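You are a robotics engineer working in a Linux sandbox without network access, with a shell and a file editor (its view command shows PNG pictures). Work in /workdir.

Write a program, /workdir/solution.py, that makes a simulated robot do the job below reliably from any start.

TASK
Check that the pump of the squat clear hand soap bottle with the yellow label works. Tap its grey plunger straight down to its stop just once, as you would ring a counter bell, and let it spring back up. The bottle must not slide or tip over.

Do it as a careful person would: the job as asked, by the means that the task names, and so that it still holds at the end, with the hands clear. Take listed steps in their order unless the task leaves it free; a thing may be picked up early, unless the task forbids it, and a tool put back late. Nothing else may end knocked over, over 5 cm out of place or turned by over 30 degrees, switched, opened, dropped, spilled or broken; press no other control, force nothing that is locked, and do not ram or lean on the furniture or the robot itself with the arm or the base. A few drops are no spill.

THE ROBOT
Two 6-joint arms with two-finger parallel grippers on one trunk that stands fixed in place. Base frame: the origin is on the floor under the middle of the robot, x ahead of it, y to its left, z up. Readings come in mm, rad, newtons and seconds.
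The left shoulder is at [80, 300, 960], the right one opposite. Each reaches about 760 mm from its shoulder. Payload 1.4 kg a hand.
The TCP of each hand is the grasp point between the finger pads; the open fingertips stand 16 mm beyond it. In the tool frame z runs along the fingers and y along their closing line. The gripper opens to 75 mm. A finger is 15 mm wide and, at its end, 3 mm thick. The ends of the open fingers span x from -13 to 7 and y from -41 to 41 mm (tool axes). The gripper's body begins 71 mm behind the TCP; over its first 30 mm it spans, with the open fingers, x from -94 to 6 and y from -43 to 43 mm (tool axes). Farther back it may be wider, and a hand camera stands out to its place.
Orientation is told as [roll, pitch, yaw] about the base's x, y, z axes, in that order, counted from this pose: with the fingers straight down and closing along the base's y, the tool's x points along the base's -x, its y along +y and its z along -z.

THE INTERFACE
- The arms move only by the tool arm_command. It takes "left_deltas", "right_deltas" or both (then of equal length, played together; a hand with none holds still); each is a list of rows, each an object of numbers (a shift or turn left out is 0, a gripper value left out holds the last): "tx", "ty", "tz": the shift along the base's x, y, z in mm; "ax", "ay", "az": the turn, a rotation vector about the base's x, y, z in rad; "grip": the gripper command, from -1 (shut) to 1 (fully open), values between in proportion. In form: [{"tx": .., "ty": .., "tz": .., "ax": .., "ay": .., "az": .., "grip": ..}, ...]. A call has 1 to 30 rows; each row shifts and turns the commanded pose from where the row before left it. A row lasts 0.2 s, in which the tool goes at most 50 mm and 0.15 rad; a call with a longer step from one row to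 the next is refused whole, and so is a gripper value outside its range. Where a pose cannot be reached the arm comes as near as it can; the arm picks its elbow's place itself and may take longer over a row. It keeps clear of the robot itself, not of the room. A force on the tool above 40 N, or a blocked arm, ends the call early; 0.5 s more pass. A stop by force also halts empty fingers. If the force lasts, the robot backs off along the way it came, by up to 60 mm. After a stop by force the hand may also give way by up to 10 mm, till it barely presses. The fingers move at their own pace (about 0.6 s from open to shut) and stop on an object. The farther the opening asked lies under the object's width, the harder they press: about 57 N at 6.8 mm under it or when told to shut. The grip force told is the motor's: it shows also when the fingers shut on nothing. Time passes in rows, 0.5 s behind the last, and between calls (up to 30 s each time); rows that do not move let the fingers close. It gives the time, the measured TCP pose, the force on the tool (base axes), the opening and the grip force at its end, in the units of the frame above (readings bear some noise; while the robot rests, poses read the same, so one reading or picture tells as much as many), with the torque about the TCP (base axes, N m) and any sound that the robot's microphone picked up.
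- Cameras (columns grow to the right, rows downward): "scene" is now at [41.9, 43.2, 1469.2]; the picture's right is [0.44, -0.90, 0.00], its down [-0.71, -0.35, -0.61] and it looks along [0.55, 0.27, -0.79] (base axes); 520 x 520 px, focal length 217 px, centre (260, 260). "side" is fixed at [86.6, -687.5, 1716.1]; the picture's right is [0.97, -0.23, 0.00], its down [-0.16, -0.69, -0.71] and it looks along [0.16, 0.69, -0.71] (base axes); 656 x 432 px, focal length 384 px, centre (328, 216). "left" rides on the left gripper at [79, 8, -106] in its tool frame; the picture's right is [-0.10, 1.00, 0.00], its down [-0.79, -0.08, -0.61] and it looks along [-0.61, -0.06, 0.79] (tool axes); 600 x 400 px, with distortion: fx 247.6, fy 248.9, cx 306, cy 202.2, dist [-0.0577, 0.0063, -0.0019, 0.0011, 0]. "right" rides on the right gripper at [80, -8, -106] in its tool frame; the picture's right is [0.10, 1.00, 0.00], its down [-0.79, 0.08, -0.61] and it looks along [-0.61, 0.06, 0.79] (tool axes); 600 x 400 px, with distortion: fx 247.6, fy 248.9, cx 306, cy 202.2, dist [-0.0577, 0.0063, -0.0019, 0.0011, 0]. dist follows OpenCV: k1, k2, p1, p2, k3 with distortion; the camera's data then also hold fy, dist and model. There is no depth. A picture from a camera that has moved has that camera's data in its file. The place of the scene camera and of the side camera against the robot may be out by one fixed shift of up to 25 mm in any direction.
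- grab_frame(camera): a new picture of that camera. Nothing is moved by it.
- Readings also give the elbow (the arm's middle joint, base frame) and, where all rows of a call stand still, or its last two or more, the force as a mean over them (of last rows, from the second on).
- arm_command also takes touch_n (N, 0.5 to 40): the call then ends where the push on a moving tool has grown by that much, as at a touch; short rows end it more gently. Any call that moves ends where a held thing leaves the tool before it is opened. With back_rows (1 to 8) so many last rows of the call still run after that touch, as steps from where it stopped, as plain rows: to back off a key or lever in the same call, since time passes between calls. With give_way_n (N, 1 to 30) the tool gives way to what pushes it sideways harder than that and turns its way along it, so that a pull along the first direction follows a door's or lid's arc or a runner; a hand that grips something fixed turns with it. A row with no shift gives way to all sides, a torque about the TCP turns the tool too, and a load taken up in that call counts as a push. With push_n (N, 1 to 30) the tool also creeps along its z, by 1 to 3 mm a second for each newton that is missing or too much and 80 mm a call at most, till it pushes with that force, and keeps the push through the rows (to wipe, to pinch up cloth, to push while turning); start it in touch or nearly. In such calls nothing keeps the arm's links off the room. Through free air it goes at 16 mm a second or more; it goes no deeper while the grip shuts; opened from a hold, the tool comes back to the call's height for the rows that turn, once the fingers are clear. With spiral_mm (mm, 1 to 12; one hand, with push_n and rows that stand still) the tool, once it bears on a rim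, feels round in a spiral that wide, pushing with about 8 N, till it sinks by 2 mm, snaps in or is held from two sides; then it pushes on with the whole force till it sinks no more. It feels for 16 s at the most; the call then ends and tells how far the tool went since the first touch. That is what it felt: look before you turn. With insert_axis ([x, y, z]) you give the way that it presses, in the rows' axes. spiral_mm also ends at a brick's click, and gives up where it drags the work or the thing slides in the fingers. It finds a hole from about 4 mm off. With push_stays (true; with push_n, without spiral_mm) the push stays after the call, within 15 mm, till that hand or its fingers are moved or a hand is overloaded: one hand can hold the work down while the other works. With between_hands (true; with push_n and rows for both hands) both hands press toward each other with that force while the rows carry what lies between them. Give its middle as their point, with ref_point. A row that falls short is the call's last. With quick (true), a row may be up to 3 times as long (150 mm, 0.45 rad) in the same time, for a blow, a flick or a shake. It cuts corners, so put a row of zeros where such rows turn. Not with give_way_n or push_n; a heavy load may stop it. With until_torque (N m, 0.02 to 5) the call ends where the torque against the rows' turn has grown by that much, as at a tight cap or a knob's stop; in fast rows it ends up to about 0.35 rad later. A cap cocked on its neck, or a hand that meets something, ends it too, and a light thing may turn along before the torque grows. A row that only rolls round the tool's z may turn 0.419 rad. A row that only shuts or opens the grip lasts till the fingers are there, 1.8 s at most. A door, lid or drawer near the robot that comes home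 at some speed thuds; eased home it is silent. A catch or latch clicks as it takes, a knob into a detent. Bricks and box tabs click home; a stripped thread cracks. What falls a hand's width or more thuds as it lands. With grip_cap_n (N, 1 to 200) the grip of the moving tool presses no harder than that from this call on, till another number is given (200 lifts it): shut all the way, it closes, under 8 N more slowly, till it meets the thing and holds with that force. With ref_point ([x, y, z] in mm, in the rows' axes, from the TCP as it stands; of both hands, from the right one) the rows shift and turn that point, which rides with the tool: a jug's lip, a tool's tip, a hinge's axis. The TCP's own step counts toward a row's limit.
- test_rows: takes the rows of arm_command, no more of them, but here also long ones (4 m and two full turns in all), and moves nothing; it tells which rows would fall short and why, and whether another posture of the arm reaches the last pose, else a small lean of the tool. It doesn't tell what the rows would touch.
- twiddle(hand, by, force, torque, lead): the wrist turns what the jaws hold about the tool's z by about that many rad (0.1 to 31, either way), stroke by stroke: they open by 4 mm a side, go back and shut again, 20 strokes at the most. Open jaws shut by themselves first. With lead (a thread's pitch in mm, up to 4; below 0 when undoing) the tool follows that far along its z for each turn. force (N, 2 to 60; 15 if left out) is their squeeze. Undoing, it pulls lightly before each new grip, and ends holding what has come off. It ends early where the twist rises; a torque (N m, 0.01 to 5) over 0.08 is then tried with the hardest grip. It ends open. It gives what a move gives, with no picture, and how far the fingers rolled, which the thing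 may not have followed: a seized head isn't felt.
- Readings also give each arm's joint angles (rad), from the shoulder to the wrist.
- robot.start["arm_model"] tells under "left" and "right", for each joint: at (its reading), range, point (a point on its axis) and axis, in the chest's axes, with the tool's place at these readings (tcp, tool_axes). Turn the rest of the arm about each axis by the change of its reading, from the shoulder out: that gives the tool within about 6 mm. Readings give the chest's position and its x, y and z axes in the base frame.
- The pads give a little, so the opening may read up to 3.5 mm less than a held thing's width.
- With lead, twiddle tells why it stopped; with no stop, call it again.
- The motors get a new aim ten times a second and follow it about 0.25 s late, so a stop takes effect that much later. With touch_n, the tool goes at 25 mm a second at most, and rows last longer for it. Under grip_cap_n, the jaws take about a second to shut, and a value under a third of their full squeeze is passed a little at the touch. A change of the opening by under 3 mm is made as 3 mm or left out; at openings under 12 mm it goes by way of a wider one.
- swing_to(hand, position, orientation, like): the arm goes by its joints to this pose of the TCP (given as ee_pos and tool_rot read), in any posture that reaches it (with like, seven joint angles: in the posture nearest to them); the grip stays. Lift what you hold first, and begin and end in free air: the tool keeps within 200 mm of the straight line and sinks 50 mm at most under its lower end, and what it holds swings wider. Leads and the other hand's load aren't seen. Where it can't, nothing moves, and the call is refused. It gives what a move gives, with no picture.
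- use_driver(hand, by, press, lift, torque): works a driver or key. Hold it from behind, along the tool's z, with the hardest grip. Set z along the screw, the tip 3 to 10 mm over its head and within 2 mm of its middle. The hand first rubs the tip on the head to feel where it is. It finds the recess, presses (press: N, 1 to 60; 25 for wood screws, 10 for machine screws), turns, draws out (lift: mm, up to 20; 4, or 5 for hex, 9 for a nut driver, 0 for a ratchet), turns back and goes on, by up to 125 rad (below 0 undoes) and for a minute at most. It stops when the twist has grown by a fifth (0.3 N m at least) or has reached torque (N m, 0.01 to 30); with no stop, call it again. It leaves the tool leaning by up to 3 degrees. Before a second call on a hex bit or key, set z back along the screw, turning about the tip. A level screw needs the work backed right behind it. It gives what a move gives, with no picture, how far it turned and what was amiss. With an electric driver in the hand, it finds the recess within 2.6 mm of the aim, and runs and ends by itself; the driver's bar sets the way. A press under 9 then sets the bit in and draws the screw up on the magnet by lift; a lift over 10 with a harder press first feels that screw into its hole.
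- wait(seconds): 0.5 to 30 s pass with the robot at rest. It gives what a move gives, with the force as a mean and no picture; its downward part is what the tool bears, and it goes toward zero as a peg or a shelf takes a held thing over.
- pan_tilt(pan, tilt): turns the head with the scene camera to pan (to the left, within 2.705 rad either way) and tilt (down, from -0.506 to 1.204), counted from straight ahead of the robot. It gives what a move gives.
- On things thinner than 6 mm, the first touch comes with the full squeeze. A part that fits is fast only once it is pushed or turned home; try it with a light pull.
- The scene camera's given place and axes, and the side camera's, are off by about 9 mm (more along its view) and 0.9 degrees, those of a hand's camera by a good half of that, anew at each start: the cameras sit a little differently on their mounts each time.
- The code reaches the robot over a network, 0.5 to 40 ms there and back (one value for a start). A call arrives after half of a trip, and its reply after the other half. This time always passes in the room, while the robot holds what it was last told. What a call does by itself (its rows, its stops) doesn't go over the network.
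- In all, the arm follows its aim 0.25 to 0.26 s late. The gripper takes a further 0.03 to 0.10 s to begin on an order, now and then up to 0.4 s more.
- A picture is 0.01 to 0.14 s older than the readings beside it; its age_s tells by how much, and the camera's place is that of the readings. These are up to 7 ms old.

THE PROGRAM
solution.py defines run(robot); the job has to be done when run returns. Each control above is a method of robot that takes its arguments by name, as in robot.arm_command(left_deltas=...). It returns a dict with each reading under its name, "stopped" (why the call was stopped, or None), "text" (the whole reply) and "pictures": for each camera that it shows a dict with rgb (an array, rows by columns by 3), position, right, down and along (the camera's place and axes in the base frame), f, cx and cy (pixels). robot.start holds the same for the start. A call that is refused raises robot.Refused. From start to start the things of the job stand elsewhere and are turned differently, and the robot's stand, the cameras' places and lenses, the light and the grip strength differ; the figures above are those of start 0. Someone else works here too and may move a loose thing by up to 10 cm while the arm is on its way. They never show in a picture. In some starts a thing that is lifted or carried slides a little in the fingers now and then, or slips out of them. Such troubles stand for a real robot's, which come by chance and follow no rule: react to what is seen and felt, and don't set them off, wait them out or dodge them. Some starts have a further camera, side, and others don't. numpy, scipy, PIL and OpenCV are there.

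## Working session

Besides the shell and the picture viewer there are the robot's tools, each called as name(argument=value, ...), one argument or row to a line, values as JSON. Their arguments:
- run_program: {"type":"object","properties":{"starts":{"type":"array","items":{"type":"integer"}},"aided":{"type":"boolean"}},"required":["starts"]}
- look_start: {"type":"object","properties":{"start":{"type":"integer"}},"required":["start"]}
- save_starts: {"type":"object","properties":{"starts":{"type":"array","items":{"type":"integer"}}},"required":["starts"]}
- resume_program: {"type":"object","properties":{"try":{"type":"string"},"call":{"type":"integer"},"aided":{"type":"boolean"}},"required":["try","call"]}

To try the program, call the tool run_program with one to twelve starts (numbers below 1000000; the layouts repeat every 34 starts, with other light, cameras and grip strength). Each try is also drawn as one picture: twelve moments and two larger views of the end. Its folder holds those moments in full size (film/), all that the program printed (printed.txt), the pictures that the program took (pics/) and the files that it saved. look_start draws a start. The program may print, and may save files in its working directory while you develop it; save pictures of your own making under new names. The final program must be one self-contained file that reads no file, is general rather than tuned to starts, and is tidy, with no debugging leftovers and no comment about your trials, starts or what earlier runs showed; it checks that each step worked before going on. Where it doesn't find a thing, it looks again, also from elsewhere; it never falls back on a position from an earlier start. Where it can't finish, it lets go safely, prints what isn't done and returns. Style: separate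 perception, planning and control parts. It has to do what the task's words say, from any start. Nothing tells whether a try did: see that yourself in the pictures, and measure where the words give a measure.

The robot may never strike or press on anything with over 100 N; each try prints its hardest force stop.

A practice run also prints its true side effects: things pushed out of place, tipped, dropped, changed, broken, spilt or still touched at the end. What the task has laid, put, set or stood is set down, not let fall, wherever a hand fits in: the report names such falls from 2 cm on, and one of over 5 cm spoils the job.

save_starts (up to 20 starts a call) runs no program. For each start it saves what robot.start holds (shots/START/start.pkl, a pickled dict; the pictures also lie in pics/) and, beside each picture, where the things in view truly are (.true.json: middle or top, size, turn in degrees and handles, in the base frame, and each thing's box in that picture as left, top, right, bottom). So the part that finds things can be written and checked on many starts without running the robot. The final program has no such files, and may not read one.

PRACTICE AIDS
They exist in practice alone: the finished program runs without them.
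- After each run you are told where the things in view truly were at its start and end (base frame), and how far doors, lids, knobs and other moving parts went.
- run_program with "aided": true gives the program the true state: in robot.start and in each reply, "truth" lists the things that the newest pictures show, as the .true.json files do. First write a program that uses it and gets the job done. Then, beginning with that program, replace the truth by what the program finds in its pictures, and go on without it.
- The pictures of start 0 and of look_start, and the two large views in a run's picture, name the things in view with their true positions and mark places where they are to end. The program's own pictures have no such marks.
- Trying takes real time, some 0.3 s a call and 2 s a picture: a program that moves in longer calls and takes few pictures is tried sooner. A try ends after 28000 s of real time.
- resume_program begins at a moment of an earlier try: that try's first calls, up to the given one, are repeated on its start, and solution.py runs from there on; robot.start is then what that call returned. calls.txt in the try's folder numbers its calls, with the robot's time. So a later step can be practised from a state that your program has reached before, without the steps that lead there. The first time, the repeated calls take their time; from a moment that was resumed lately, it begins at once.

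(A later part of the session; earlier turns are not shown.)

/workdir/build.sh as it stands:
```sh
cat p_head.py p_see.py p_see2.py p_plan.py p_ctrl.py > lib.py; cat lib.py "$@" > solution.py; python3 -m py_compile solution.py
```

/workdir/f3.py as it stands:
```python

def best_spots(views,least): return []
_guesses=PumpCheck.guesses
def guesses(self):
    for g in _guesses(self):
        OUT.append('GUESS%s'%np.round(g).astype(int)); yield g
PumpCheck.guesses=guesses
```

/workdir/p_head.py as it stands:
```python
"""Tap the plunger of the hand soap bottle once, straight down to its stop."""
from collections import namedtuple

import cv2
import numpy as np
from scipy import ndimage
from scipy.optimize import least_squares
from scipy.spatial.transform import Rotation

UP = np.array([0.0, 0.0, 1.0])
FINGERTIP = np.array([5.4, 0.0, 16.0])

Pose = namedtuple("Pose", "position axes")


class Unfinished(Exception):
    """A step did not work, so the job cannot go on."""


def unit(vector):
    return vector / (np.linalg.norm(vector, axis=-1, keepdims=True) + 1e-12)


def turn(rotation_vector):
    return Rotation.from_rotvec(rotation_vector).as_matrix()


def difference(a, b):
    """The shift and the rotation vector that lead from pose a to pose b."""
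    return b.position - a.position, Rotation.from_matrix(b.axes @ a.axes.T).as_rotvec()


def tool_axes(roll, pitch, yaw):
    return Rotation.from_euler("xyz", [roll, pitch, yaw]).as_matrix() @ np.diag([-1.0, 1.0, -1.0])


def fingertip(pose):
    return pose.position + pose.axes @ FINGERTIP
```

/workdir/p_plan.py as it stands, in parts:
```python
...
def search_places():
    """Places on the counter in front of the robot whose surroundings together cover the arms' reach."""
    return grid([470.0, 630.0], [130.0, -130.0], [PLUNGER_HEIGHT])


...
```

```bash
cd /workdir && sed -i 's/grid(\[470.0, 630.0\], \[130.0, -130.0\], \[PLUNGER_HEIGHT\])/grid([520.0, 400.0, 640.0], [130.0, -130.0], [PLUNGER_HEIGHT])/' p_plan.py && sh build.sh hook.py f3.py && sed -n '/^def search_places/,/^def look_pose/p' p_plan.py && sed -n '/^class PumpCheck/,$p' p_ctrl.py
```

```text
def search_places():
    """Places on the counter in front of the robot whose surroundings together cover the arms' reach."""
    return grid([520.0, 400.0, 640.0], [130.0, -130.0], [PLUNGER_HEIGHT])


def look_pose(chain, approach, top):
class PumpCheck:
    """Finds the pump, lines a fingertip up over its plunger and taps it."""

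    def __init__(self, robot):
        self.robot = robot
        self.arms = {hand: Arm(robot, hand) for hand in ("left", "right")}
        self.arm = None
        self.approach = None
        self.top = None
        self.is_near = False

    def perform(self):
        for guess in self.guesses():
            self.top = guess
            for _ in range(4):
                if not self.look():
                    break
                if self.line_up() and self.tap():
                    return self.check_bottle()
                self.back_off()
        raise Unfinished("the pump was not found within reach, so it was not tapped")

    def guesses(self):
        """Places where the plunger may be. When they run out, the head looks again and then the hands search."""
        far_cameras = [name for name in ("scene", "side") if name in self.robot.start["pictures"]]
        yield from best_spots([View(self.robot.start["pictures"][name]) for name in far_cameras], SURE_SPOT)[:1]
        for least_score in (SURE_SPOT, LEAST_SPOT):
            self.withdraw()
            views = []
            for pan, tilt in HEAD_TURNS:
                self.robot.pan_tilt(pan=pan, tilt=tilt)
                views.append(View(self.robot.grab_frame(camera="scene")["pictures"]["scene"]))
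            views += [View(self.robot.grab_frame(camera=name)["pictures"][name]) for name in far_cameras[1:]]
            yield from best_spots(views, least_score)[:2]
        yield from search_places()

    def plan(self):
        """Chooses the approach to the plunger's present place, and brings out the hand for it."""
        self.approach = choose_approach({hand: arm.chain for hand, arm in self.arms.items()},
                                        {hand: arm.chain.tool.position for hand, arm in self.arms.items()},
                                        self.top, self.arm and self.arm.hand)
        if self.approach is not None and self.arms[self.approach.hand] is not self.arm:
            self.withdraw()
            self.arm = self.arms[self.approach.hand]
            self.arm.move_straight(raised_pose(self.arm.chain))
        return self.approach is not None

    def look(self):
        """Finds the pump with a hand camera, and follows it until it is seen from the start of its approach."""
        is_seen = False
        for _ in range(5):
            if not self.plan():
                return False
            goal = look_pose(self.arm.chain, self.approach, self.top)
            shift, rotation = difference(self.arm.aim, goal)
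            if is_seen and np.linalg.norm(shift) < 45.0 and np.linalg.norm(rotation) < 0.2:
                return True
            self.arm.move_by_joints(goal)
            pump = self.arm.ready_fingers() and find_pump(self.arm.view(), self.top, 160.0, 45.0)
            if not pump:
                return False
            self.top, is_seen = pump.top, True
        return False

    def line_up(self):
        """Brings the fingertip over the plunger by what the hand camera shows. False if the pump is lost."""
        arm, first_seen, self.is_near = self.arm, self.top, True
        arm.move_straight(approach_pose(self.approach, self.top, STAND_OFF))
        for _ in range(8):
            pump = find_pump(arm.view(), self.top, 30.0, 25.0)
            if pump is None or np.linalg.norm(pump.top - first_seen) > 40.0:
                return False
            self.top = pump.top
            self.approach = fit_to_reach(arm.chain, self.approach, self.top, arm.angles)
            goal = approach_pose(self.approach, self.top, HOVER)
            if np.all(np.abs(fingertip(goal) - fingertip(arm.pose)) < HOVER_TOLERANCE):
                return True
            arm.place_tip(goal)
        return False

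    def tap(self):
        """One stroke down and straight up again. False if the plunger was not there."""
        arm, hover = self.arm, self.arm.pose
        tap = plan_tap(arm.chain, hover, arm.angles, self.top)
        arm.check_reach(tap.blow)
        is_whole = arm.strike(tap.blow)
        if is_whole and self.top[2] - fingertip(arm.pose)[2] < tap.least_depth:
            is_whole = arm.strike(tap.further)
        depth, view = self.top[2] - fingertip(arm.pose)[2], arm.view()
        arm.strike(straight_path(arm.aim, at_height(hover, self.top[2] + CLEAR[1]), pace=3.0))
        if not is_whole:
            raise Unfinished("the stroke was stopped before its end was seen, and there may be just one")
        pump = find_pump(view, self.top, 20.0, 15.0, LIKELY_DOWN)
        if pump is None and depth > STROKE + 25.0:
            return False
        if pump is not None:
            depth = pump.sunk + SUNK_DOUBT
        if depth < tap.least_depth:
            raise Unfinished("the plunger was not seen to reach its stop, and it may be tapped just once")
        print("The plunger went down to its stop.")
        return True

    def check_bottle(self):
        """Checks that the plunger is up again and the bottle in its place, from farther back if need be."""
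        self.arm.move_straight(approach_pose(self.approach, self.top, STAND_OFF))
        pump = find_pump(self.arm.view(), self.top, 40.0, 25.0, LIKELY_UP)
        self.back_off()
        if pump is None or pump.sunk > 2 * SUNK_DOUBT:
            pump = find_pump(self.arm.view(), self.top, 60.0, 30.0, LIKELY_UP)
        if pump is None:
            raise Unfinished("after the tap, the bottle is not seen standing in its place")
        if pump.sunk > 2 * SUNK_DOUBT:
            raise Unfinished("the plunger did not spring back up")
        if np.linalg.norm((pump.top - self.top)[:2]) > 20.0:
            raise Unfinished("the bottle seems to have slid")
        print("It sprang back up, and the bottle stands where it stood.")

    def back_off(self):
        """Lifts the fingertip off the pump and goes back to where the hand looked from."""
        if self.is_near:
            arm = self.arm
            clear = at_height(arm.aim, self.top[2] + CLEAR[1])
            if clear.position[2] > arm.aim.position[2] + 3.0:
                arm.send(arm.rows(straight_path(arm.aim, clear)), clear)
            arm.move_straight(look_pose(arm.chain, self.approach, self.top))
            self.is_near = False

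    def withdraw(self):
        if self.arm is not None:
            self.back_off()
            self.arm.move_by_joints(raised_pose(self.arm.chain))
            self.arm = None


def run(robot):
    check = PumpCheck(robot)
    for step in (check.perform, check.withdraw):
        try:
            step()
        except (Unfinished, robot.Refused) as problem:
            print("Not done:", problem)
```

run_program(
  starts=[136,170],
  aided=true,
)

```text
start 136: the program ran to its end; ended at 52 s after 58 calls; force stops 0; side effects: none; picture: runs/025_start136/film.png
truly, at the start (base frame, mm): grey hand soap pump middle [380.0, 193.0, 1074.0], slid to -0.0 (shut 0.0, open 12.0); hand soap bottle middle [378.0, 192.0, 980.0], turned 113.0 degrees; odds drawer middle [507.0, 174.0, 748.0], slid to 0.0 (shut 0.0, open 400.0); utensil drawer middle [507.0, -373.0, 748.0], slid to 0.0 (shut 0.0, open 400.0)
truly, at the end (base frame, mm): grey hand soap pump middle [380.0, 193.0, 1074.0], slid to -0.0 (shut 0.0, open 12.0); hand soap bottle middle [378.0, 192.0, 980.0], turned 112.0 degrees; utensil drawer middle [507.0, -373.0, 748.0], slid to 0.0 (shut 0.0, open 400.0)
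truly, parts that move: grey hand soap pump slides from 0 (shut) to 12 (open) mm: -0 at the start, -0 to 12 on the way, -0 at the end; odds drawer slides from 0 (shut) to 400 (open) mm: 0 at the start, 0 to 0 on the way, 0 at the end; utensil drawer slides from 0 (shut) to 400 (open) mm: 0 at the start, 0 to 0 on the way, 0 at the end
The plunger went down to its stop.
It sprang back up, and the bottle stands where it stood.
GUESS[ 520  130 1084] | r160 q0.00[ 507  283 1139] | GUESS[ 520 -130 1084] | r160 q0.47[ 715 -101 1093] | GUESS[ 400  130 1084] | r160 q0.59[ 380  194 1081] | r160 q0.61[ 385  193 1079] | r30 q0.46[-54   3  18] | r30 q0.54[ 2  1 10] | HIT l hd-38 n4 d17.5 xy[-2.   1.8] Fz11 | up 1.00s | r20 q0.59 s11.1[ -5   1 -11] | r40 q0.54 s1.0[-50   1  22]

start 170: the program ran to its end; ended at 51 s after 54 calls; force stops 0; side effects: none; picture: runs/025_start170/film.png
truly, at the start (base frame, mm): grey hand soap pump middle [380.0, 193.0, 1074.0], slid to -0.0 (shut 0.0, open 12.0); hand soap bottle middle [378.0, 192.0, 980.0], turned 113.0 degrees; odds drawer middle [507.0, 174.0, 748.0], slid to 0.0 (shut 0.0, open 400.0); utensil drawer middle [507.0, -373.0, 748.0], slid to 0.0 (shut 0.0, open 400.0)
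truly, at the end (base frame, mm): grey hand soap pump middle [380.0, 193.0, 1074.0], slid to -0.0 (shut 0.0, open 12.0); hand soap bottle middle [378.0, 192.0, 980.0], turned 112.0 degrees; utensil drawer middle [507.0, -373.0, 748.0], slid to 0.0 (shut 0.0, open 400.0)
truly, parts that move: grey hand soap pump slides from 0 (shut) to 12 (open) mm: -0 at the start, -0 to 11.6 on the way, -0 at the end; odds drawer slides from 0 (shut) to 400 (open) mm: 0 at the start, 0 to 0 on the way, 0 at the end; utensil drawer slides from 0 (shut) to 400 (open) mm: 0 at the start, 0 to 0 on the way, 0 at the end
The plunger went down to its stop.
It sprang back up, and the bottle stands where it stood.
GUESS[ 520  130 1084] | r160 q0.00[ 491  264 1139] | GUESS[ 520 -130 1084] | r160 q0.28[ 712 -120 1097] | GUESS[ 400  130 1084] | r160 q0.55[ 379  194 1082] | r160 q0.72[ 380  192 1082] | r30 q0.66[-54  -1  19] | r30 q0.63[ 2  2 11] | HIT l hd-39 n4 d17.5 xy[-1.4  0.1] Fz10 | up 1.00s | r20 q0.56 s12.5[  0   0 -10] | r40 q0.67 s0.5[-51   1  22]
```

View /workdir/runs/025_start136/film.png

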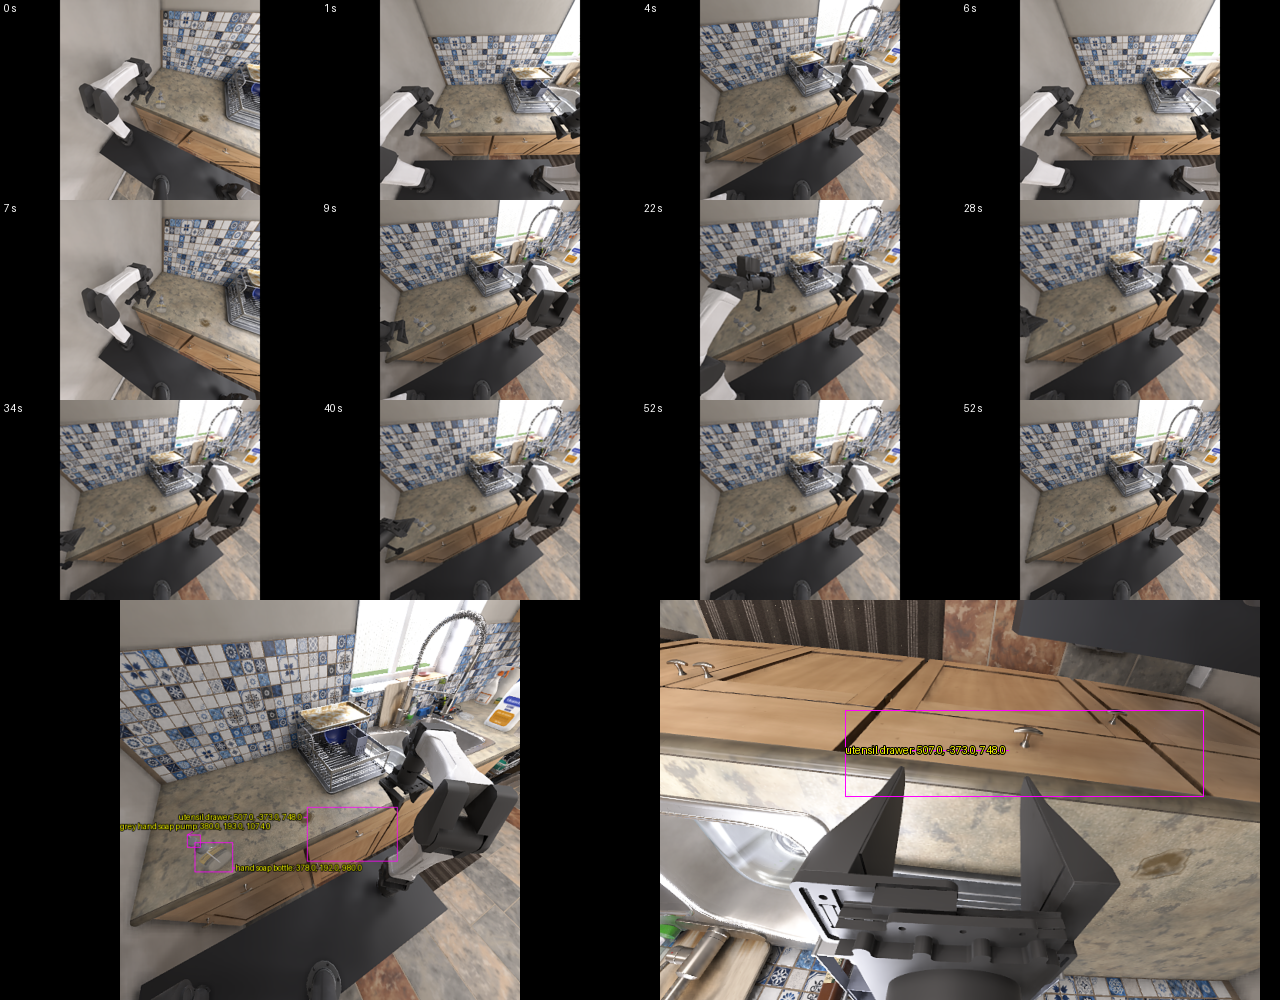

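```bash
cd /workdir && sh build.sh && python3 - <<'EOF'
import ast,re,collections
src=open('solution.py').read(); t=ast.parse(src)
names=collections.Counter(re.findall(r'[A-Za-z_]\w*',src))
defs=set()
for n in ast.walk(t):
    if isinstance(n,(ast.FunctionDef,ast.ClassDef)): defs.add(n.name)
    if isinstance(n,ast.Name) and isinstance(n.ctx,ast.Store): defs.add(n.id)
    if isinstance(n,ast.Attribute) and isinstance(n.ctx,ast.Store): defs.add(n.attr)
    if isinstance(n,ast.alias): defs.add(n.asname or n.name)
print('unused:',[d for d in defs if names[d]<2]); print(len(src.splitlines()),'lines, longest',max(map(len,src.splitlines())))
print([l for l in src.splitlines() if re.search(r'open\(|pickle|truth|/tmp|/workdir',l)])
EOF
grep -n "^# \|^[A-Z_, ]* = " solution.py
```

```text
unused: []
800 lines, longest 119
[]
10:UP = np.array([0.0, 0.0, 1.0])
11:FINGERTIP = np.array([5.4, 0.0, 16.0])
41:# -------------------------------------------------------------- perception
43:# The end of an open finger as its hand camera sees it, in tool axes.
44:FINGER_OUTLINE = np.array([[-25.2, 37.5, -8.0], [-6.4, 37.5, 16.0], [5.4, 37.5, 16.0],
46:# The pump as a turned shape: radius and depth under its top, for head, stem, neck and collar.
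47:PUMP_PROFILE = np.array([[12.0, 0.0], [12.0, 8.8], [3.5, 8.8], [3.5, 31.3], [7.8, 31.3], [8.9, 37.9],
49:STROKE = 12.0
50:PLUNGER_HEIGHT = 910.0 + 174.0   # a kitchen counter and the bottle on it
51:LIKELY_UP, LIKELY_DOWN = (0.0, STROKE / 2, STROKE), (STROKE, STROKE / 2, 0.0)
52:CAMERA_TILT_DOUBT, SUNK_DOUBT = np.radians(4.0), 1.5
53:# What level edges and uneven colour on the pump's smooth grey walls take off a sighting's quality.
54:ROUGHNESS_COST, COLOUR_COST = 0.5, 4.0
55:LEAST_PUMP_MERIT = 0.31
57:# top: the middle of the plunger's top when it is up; sunk: how far the plunger is down.
349:# ---------------------------------------------------------------- planning
351:JOINT_STIFFNESS = np.array([80.0, 80.0, 80.0, 10.0, 10.0, 10.0])   # N m / rad
352:TAP_DIPS, LOOK_DIP = np.radians([8.0, 3.0]), np.radians(35.0)
353:TAP_FORCE, FURTHER_FORCE = 15.0, 4.0
354:MOST_JOINT_LAG, MOST_LEAD = 0.225, 86.0
355:MOST_OUTWARD_SWING = 45.0
356:LOOK_BACK, LOOK_HEIGHT, LOOK_REACH = 85.0, 55.0, 540.0
357:# Places of the fingertip: how far beyond the plunger's middle and how far above it.
358:STAND_OFF, HOVER, BOTTOM, CLEAR = (-52.0, 17.0), (1.0, 10.0), (1.0, -STROKE), (0.0, 28.0)
359:HOVER_TOLERANCE = np.array([2.2, 2.2, 4.0])
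572:# ----------------------------------------------------------------- control
574:SURE_SPOT, LEAST_SPOT = 1.2, 0.6
575:HEAD_TURNS = ((0.0, 0.8), (0.45, 0.9), (-0.45, 0.9))
```

run_program(
  starts=[20,21,22,23,24,25,26,27,28,29,30,31],
)

```text
start 20: the program ran to its end; ended at 34 s after 27 calls; force stops 0; side effects: none; picture: runs/026_start20/film.png
truly, at the start (base frame, mm): grey hand soap pump middle [489.0, 24.0, 1074.0], slid to -0.0 (shut 0.0, open 12.0); hand soap bottle middle [492.0, 24.0, 980.0], turned -94.0 degrees; odds drawer middle [507.0, 174.0, 748.0], slid to 0.0 (shut 0.0, open 400.0); utensil drawer middle [507.0, -373.0, 748.0], slid to 0.0 (shut 0.0, open 400.0)
truly, at the end (base frame, mm): grey hand soap pump middle [490.0, 24.0, 1074.0], slid to -0.0 (shut 0.0, open 12.0); hand soap bottle middle [492.0, 24.0, 980.0], turned -94.0 degrees; odds drawer middle [507.0, 174.0, 748.0], slid to 0.0 (shut 0.0, open 400.0)
truly, parts that move: grey hand soap pump slides from 0 (shut) to 12 (open) mm: -0 at the start, -0 to 12 on the way, -0 at the end; odds drawer slides from 0 (shut) to 400 (open) mm: 0 at the start, 0 to 0 on the way, 0 at the end; utensil drawer slides from 0 (shut) to 400 (open) mm: 0 at the start, 0 to 0 on the way, 0 at the end
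The plunger went down to its stop.
It sprang back up, and the bottle stands where it stood.

start 21: the program ran to its end; ended at 110 s after 67 calls; force stops 0; side effects: none; picture: runs/026_start21/film.png
truly, at the start (base frame, mm): grey hand soap pump middle [678.0, 60.0, 1074.0], slid to -0.0 (shut 0.0, open 12.0); hand soap bottle middle [679.0, 62.0, 980.0], turned -13.0 degrees; odds drawer middle [507.0, 174.0, 748.0], slid to 0.0 (shut 0.0, open 400.0); utensil drawer middle [507.0, -373.0, 748.0], slid to 0.0 (shut 0.0, open 400.0)
truly, at the end (base frame, mm): grey hand soap pump middle [678.0, 60.0, 1074.0], slid to -0.0 (shut 0.0, open 12.0); hand soap bottle middle [679.0, 62.0, 980.0], turned -13.0 degrees
truly, parts that move: grey hand soap pump slides from 0 (shut) to 12 (open) mm: -0 at the start, -0 to -0 on the way, -0 at the end; odds drawer slides from 0 (shut) to 400 (open) mm: 0 at the start, 0 to 0 on the way, 0 at the end; utensil drawer slides from 0 (shut) to 400 (open) mm: 0 at the start, 0 to 0 on the way, 0 at the end
Not done: the pump was not found within reach, so it was not tapped

start 22: the program ran to its end; ended at 36 s after 42 calls; force stops 0; side effects: none; picture: runs/026_start22/film.png
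truly, at the start (base frame, mm): grey hand soap pump middle [558.0, 22.0, 1074.0], slid to -0.0 (shut 0.0, open 12.0); hand soap bottle middle [557.0, 24.0, 980.0], turned 33.0 degrees; utensil drawer middle [607.0, -373.0, 748.0], slid to 0.0 (shut 0.0, open 400.0); odds drawer middle [607.0, 174.0, 748.0], slid to 0.0 (shut 0.0, open 400.0)
truly, at the end (base frame, mm): grey hand soap pump middle [558.0, 22.0, 1074.0], slid to -0.0 (shut 0.0, open 12.0); hand soap bottle middle [557.0, 24.0, 980.0], turned 33.0 degrees; utensil drawer middle [607.0, -373.0, 748.0], slid to 0.0 (shut 0.0, open 400.0)
truly, parts that move: grey hand soap pump slides from 0 (shut) to 12 (open) mm: -0 at the start, -0 to 12 on the way, -0 at the end; utensil drawer slides from 0 (shut) to 400 (open) mm: 0 at the start, 0 to 0 on the way, 0 at the end; odds drawer slides from 0 (shut) to 400 (open) mm: 0 at the start, 0 to 0 on the way, 0 at the end
The plunger went down to its stop.
It sprang back up, and the bottle stands where it stood.

start 23: the program ran to its end; ended at 31 s after 36 calls; force stops 0; side effects: none; picture: runs/026_start23/film.png
truly, at the start (base frame, mm): grey hand soap pump middle [469.0, 110.0, 1074.0], slid to -0.0 (shut 0.0, open 12.0); hand soap bottle middle [467.0, 108.0, 980.0], turned 137.0 degrees; odds drawer middle [507.0, 224.0, 748.0], slid to 0.0 (shut 0.0, open 400.0); utensil drawer middle [507.0, -323.0, 748.0], slid to 0.0 (shut 0.0, open 400.0)
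truly, at the end (base frame, mm): grey hand soap pump middle [469.0, 110.0, 1074.0], slid to -0.0 (shut 0.0, open 12.0); hand soap bottle middle [467.0, 108.0, 980.0], turned 137.0 degrees; utensil drawer middle [507.0, -323.0, 748.0], slid to 0.0 (shut 0.0, open 400.0)
truly, parts that move: grey hand soap pump slides from 0 (shut) to 12 (open) mm: -0 at the start, -0 to 12 on the way, -0 at the end; odds drawer slides from 0 (shut) to 400 (open) mm: 0 at the start, 0 to 0 on the way, 0 at the end; utensil drawer slides from 0 (shut) to 400 (open) mm: 0 at the start, 0 to 0 on the way, 0 at the end
The plunger went down to its stop.
It sprang back up, and the bottle stands where it stood.

start 24: the program ran to its end; ended at 32 s after 38 calls; force stops 0; side effects: none; picture: runs/026_start24/film.png
truly, at the start (base frame, mm): grey hand soap pump middle [525.0, 158.0, 1074.0], slid to -0.0 (shut 0.0, open 12.0); hand soap bottle middle [524.0, 160.0, 980.0], turned 34.0 degrees; odds drawer middle [507.0, 224.0, 748.0], slid to 0.0 (shut 0.0, open 400.0); utensil drawer middle [507.0, -323.0, 748.0], slid to 0.0 (shut 0.0, open 400.0)
truly, at the end (base frame, mm): grey hand soap pump middle [525.0, 158.0, 1074.0], slid to -0.0 (shut 0.0, open 12.0); hand soap bottle middle [524.0, 160.0, 980.0], turned 34.0 degrees; utensil drawer middle [507.0, -323.0, 748.0], slid to 0.0 (shut 0.0, open 400.0)
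truly, parts that move: grey hand soap pump slides from 0 (shut) to 12 (open) mm: -0 at the start, -0 to 12 on the way, -0 at the end; odds drawer slides from 0 (shut) to 400 (open) mm: 0 at the start, 0 to 0 on the way, 0 at the end; utensil drawer slides from 0 (shut) to 400 (open) mm: 0 at the start, 0 to 0 on the way, 0 at the end
The plunger went down to its stop.
It sprang back up, and the bottle stands where it stood.

start 25: the program ran to its end; ended at 38 s after 44 calls; force stops 0; side effects: none; picture: runs/026_start25/film.png
truly, at the start (base frame, mm): grey hand soap pump middle [683.0, 15.0, 1074.0], slid to -0.0 (shut 0.0, open 12.0); hand soap bottle middle [683.0, 18.0, 980.0], turned 5.0 degrees; utensil drawer middle [557.0, -323.0, 748.0], slid to 0.0 (shut 0.0, open 400.0); odds drawer middle [557.0, 224.0, 748.0], slid to 0.0 (shut 0.0, open 400.0)
truly, at the end (base frame, mm): grey hand soap pump middle [683.0, 15.0, 1074.0], slid to -0.0 (shut 0.0, open 12.0); hand soap bottle middle [683.0, 18.0, 980.0], turned 5.0 degrees; utensil drawer middle [557.0, -323.0, 748.0], slid to 0.0 (shut 0.0, open 400.0)
truly, parts that move: grey hand soap pump slides from 0 (shut) to 12 (open) mm: -0 at the start, -0 to 10.3 on the way, -0 at the end; utensil drawer slides from 0 (shut) to 400 (open) mm: 0 at the start, 0 to 0 on the way, 0 at the end; odds drawer slides from 0 (shut) to 400 (open) mm: 0 at the start, 0 to 0 on the way, 0 at the end
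The plunger went down to its stop.
It sprang back up, and the bottle stands where it stood.

start 26: the program ran to its end; ended at 36 s after 42 calls; force stops 0; side effects: none; picture: runs/026_start26/film.png
truly, at the start (base frame, mm): grey hand soap pump middle [561.0, 29.0, 1074.0], slid to -0.0 (shut 0.0, open 12.0); hand soap bottle middle [559.0, 30.0, 980.0], turned 69.0 degrees; utensil drawer middle [557.0, -373.0, 748.0], slid to 0.0 (shut 0.0, open 400.0); odds drawer middle [557.0, 174.0, 748.0], slid to 0.0 (shut 0.0, open 400.0)
truly, at the end (base frame, mm): grey hand soap pump middle [561.0, 29.0, 1074.0], slid to -0.0 (shut 0.0, open 12.0); hand soap bottle middle [559.0, 30.0, 980.0], turned 69.0 degrees; utensil drawer middle [557.0, -373.0, 748.0], slid to 0.0 (shut 0.0, open 400.0)
truly, parts that move: grey hand soap pump slides from 0 (shut) to 12 (open) mm: -0 at the start, -0 to 12 on the way, -0 at the end; utensil drawer slides from 0 (shut) to 400 (open) mm: 0 at the start, 0 to 0 on the way, 0 at the end; odds drawer slides from 0 (shut) to 400 (open) mm: 0 at the start, 0 to 0 on the way, 0 at the end
The plunger went down to its stop.
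It sprang back up, and the bottle stands where it stood.

start 27: the program ran to its end; ended at 32 s after 32 calls; force stops 0; side effects: none; picture: runs/026_start27/film.png
truly, at the start (base frame, mm): grey hand soap pump middle [470.0, 62.0, 1074.0], slid to -0.0 (shut 0.0, open 12.0); hand soap bottle middle [472.0, 63.0, 980.0], turned -76.0 degrees; utensil drawer middle [557.0, -373.0, 748.0], slid to 0.0 (shut 0.0, open 400.0); odds drawer middle [557.0, 174.0, 748.0], slid to 0.0 (shut 0.0, open 400.0)
truly, at the end (base frame, mm): grey hand soap pump middle [470.0, 62.0, 1074.0], slid to -0.0 (shut 0.0, open 12.0); hand soap bottle middle [472.0, 63.0, 980.0], turned -76.0 degrees; utensil drawer middle [557.0, -373.0, 748.0], slid to 0.0 (shut 0.0, open 400.0)
truly, parts that move: grey hand soap pump slides from 0 (shut) to 12 (open) mm: -0 at the start, -0 to 12 on the way, -0 at the end; utensil drawer slides from 0 (shut) to 400 (open) mm: 0 at the start, 0 to 0 on the way, 0 at the end; odds drawer slides from 0 (shut) to 400 (open) mm: 0 at the start, 0 to 0 on the way, 0 at the end
The plunger went down to its stop.
It sprang back up, and the bottle stands where it stood.

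start 28: the program ran to its end; ended at 33 s after 27 calls; force stops 0; side effects: none; picture: runs/026_start28/film.png
truly, at the start (base frame, mm): grey hand soap pump middle [522.0, -66.0, 1074.0], slid to -0.0 (shut 0.0, open 12.0); hand soap bottle middle [521.0, -68.0, 980.0], turned 158.0 degrees; odds drawer middle [507.0, 174.0, 748.0], slid to 0.0 (shut 0.0, open 400.0); utensil drawer middle [507.0, -373.0, 748.0], slid to 0.0 (shut 0.0, open 400.0)
truly, at the end (base frame, mm): grey hand soap pump middle [522.0, -66.0, 1074.0], slid to -0.0 (shut 0.0, open 12.0); hand soap bottle middle [521.0, -68.0, 980.0], turned 158.0 degrees; odds drawer middle [507.0, 174.0, 748.0], slid to 0.0 (shut 0.0, open 400.0)
truly, parts that move: grey hand soap pump slides from 0 (shut) to 12 (open) mm: -0 at the start, -0 to 12 on the way, -0 at the end; odds drawer slides from 0 (shut) to 400 (open) mm: 0 at the start, 0 to 0 on the way, 0 at the end; utensil drawer slides from 0 (shut) to 400 (open) mm: 0 at the start, 0 to 0 on the way, 0 at the end
The plunger went down to its stop.
It sprang back up, and the bottle stands where it stood.

start 29: the program ran to its end; ended at 32 s after 38 calls; force stops 0; side effects: none; picture: runs/026_start29/film.png
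truly, at the start (base frame, mm): grey hand soap pump middle [541.0, 150.0, 1074.0], slid to -0.0 (shut 0.0, open 12.0); hand soap bottle middle [539.0, 148.0, 980.0], turned 143.0 degrees; odds drawer middle [507.0, 174.0, 748.0], slid to 0.0 (shut 0.0, open 400.0); utensil drawer middle [507.0, -373.0, 748.0], slid to 0.0 (shut 0.0, open 400.0)
truly, at the end (base frame, mm): grey hand soap pump middle [541.0, 150.0, 1074.0], slid to -0.0 (shut 0.0, open 12.0); hand soap bottle middle [539.0, 148.0, 980.0], turned 143.0 degrees; utensil drawer middle [507.0, -373.0, 748.0], slid to 0.0 (shut 0.0, open 400.0)
truly, parts that move: grey hand soap pump slides from 0 (shut) to 12 (open) mm: -0 at the start, -0 to 12 on the way, -0 at the end; odds drawer slides from 0 (shut) to 400 (open) mm: 0 at the start, 0 to 0 on the way, 0 at the end; utensil drawer slides from 0 (shut) to 400 (open) mm: 0 at the start, 0 to 0 on the way, 0 at the end
The plunger went down to its stop.
It sprang back up, and the bottle stands where it stood.

start 30: the program ran to its end; ended at 34 s after 38 calls; force stops 0; side effects: none; picture: runs/026_start30/film.png
truly, at the start (base frame, mm): grey hand soap pump middle [457.0, 52.0, 1074.0], slid to -0.0 (shut 0.0, open 12.0); hand soap bottle middle [455.0, 53.0, 980.0], turned 55.0 degrees; utensil drawer middle [557.0, -373.0, 748.0], slid to 0.0 (shut 0.0, open 400.0); odds drawer middle [557.0, 174.0, 748.0], slid to 0.0 (shut 0.0, open 400.0)
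truly, at the end (base frame, mm): grey hand soap pump middle [457.0, 52.0, 1074.0], slid to -0.0 (shut 0.0, open 12.0); hand soap bottle middle [455.0, 53.0, 980.0], turned 55.0 degrees; utensil drawer middle [557.0, -373.0, 748.0], slid to 0.0 (shut 0.0, open 400.0)
truly, parts that move: grey hand soap pump slides from 0 (shut) to 12 (open) mm: -0 at the start, -0 to 12 on the way, -0 at the end; utensil drawer slides from 0 (shut) to 400 (open) mm: 0 at the start, 0 to 0 on the way, 0 at the end; odds drawer slides from 0 (shut) to 400 (open) mm: 0 at the start, 0 to 0 on the way, 0 at the end
The plunger went down to its stop.
It sprang back up, and the bottle stands where it stood.

start 31: the program ran to its end; ended at 113 s after 92 calls; force stops 0; side effects: none; picture: runs/026_start31/film.png
truly, at the start (base frame, mm): grey hand soap pump middle [671.0, -38.0, 1074.0], slid to -0.0 (shut 0.0, open 12.0); hand soap bottle middle [673.0, -39.0, 980.0], turned -111.0 degrees; utensil drawer middle [557.0, -373.0, 748.0], slid to 0.0 (shut 0.0, open 400.0); odds drawer middle [557.0, 174.0, 748.0], slid to 0.0 (shut 0.0, open 400.0)
truly, at the end (base frame, mm): grey hand soap pump middle [671.0, -38.0, 1074.0], slid to -0.0 (shut 0.0, open 12.0); hand soap bottle middle [673.0, -39.0, 980.0], turned -111.0 degrees
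truly, parts that move: grey hand soap pump slides from 0 (shut) to 12 (open) mm: -0 at the start, -0 to 0.1 on the way, -0 at the end; utensil drawer slides from 0 (shut) to 400 (open) mm: 0 at the start, 0 to 0 on the way, 0 at the end; odds drawer slides from 0 (shut) to 400 (open) mm: 0 at the start, 0 to 0 on the way, 0 at the end
Not done: the stroke was stopped before its end was seen, and there may be just one
```

```bash
cd /workdir && cut -c1-150 runs/026_start21/calls.txt | head -70; ls runs/026_start21/pics | grep png | tr '\n' ' '; echo; ls runs/026_start31/pics | grep png | tr '\n' ' '
```

```text
1 1.2 s test_rows
2 3.6 s arm_command
3 3.6 s test_rows
4 6.3 s arm_command
5 6.3 s grab_frame
6 7.6 s arm_command
7 7.6 s grab_frame
8 12.7 s test_rows
9 15.4 s arm_command
10 16.6 s pan_tilt
11 16.6 s grab_frame
12 18.0 s pan_tilt
13 18.0 s grab_frame
14 19.6 s pan_tilt
15 19.6 s grab_frame
16 19.7 s grab_frame
17 21.4 s test_rows
18 22.1 s arm_command
19 22.2 s test_rows
20 24.9 s arm_command
21 24.9 s grab_frame
22 29.9 s test_rows
23 32.7 s arm_command
24 34.0 s pan_tilt
25 34.0 s grab_frame
26 35.3 s pan_tilt
27 35.4 s grab_frame
28 37.0 s pan_tilt
29 37.0 s grab_frame
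30 37.0 s grab_frame
31 38.8 s test_rows
32 39.5 s arm_command
33 39.5 s test_rows
34 42.3 s arm_command
35 42.3 s grab_frame
36 48.6 s test_rows
37 50.3 s arm_command
38 50.3 s grab_frame
39 55.3 s test_rows
40 57.4 s arm_command
41 57.4 s grab_frame
42 62.5 s test_rows
43 64.4 s arm_command
44 64.5 s grab_frame
45 67.6 s test_rows
46 70.1 s arm_command
47 70.1 s grab_frame
48 73.2 s test_rows
49 76.0 s arm_command
50 76.0 s grab_frame
51 79.5 s test_rows
52 82.0 s arm_command
53 82.1 s grab_frame
54 85.8 s test_rows
55 86.7 s arm_command
56 86.7 s grab_frame
57 92.0 s test_rows
58 94.8 s arm_command
59 94.9 s test_rows
60 97.6 s arm_command
61 97.6 s test_rows
62 101.6 s arm_command
63 101.6 s grab_frame
64 102.9 s arm_command
65 102.9 s grab_frame
66 105.9 s test_rows
67 110.0 s arm_command
000_left.png 000_right.png 000_scene.png 000_side.png 006_left.png 008_left.png 013_scene.png 015_scene.png 017_scene.png 018_side.png 024_left.png 029_scene.png 031_scene.png 033_scene.png 034_side.png 040_left.png 044_left.png 048_left.png 052_left.png 056_left.png 060_left.png 064_left.png 068_left.png 077_right.png 080_right.png 
000_left.png 000_right.png 000_scene.png 000_side.png 006_right.png 008_right.png 013_scene.png 015_scene.png 017_scene.png 018_side.png 024_right.png 029_scene.png 031_scene.png 033_scene.png 034_side.png 040_right.png 049_left.png 051_left.png 055_left.png 063_right.png 067_right.png 071_right.png 080_left.png 084_left.png 087_left.png 099_left.png 103_left.png 
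```

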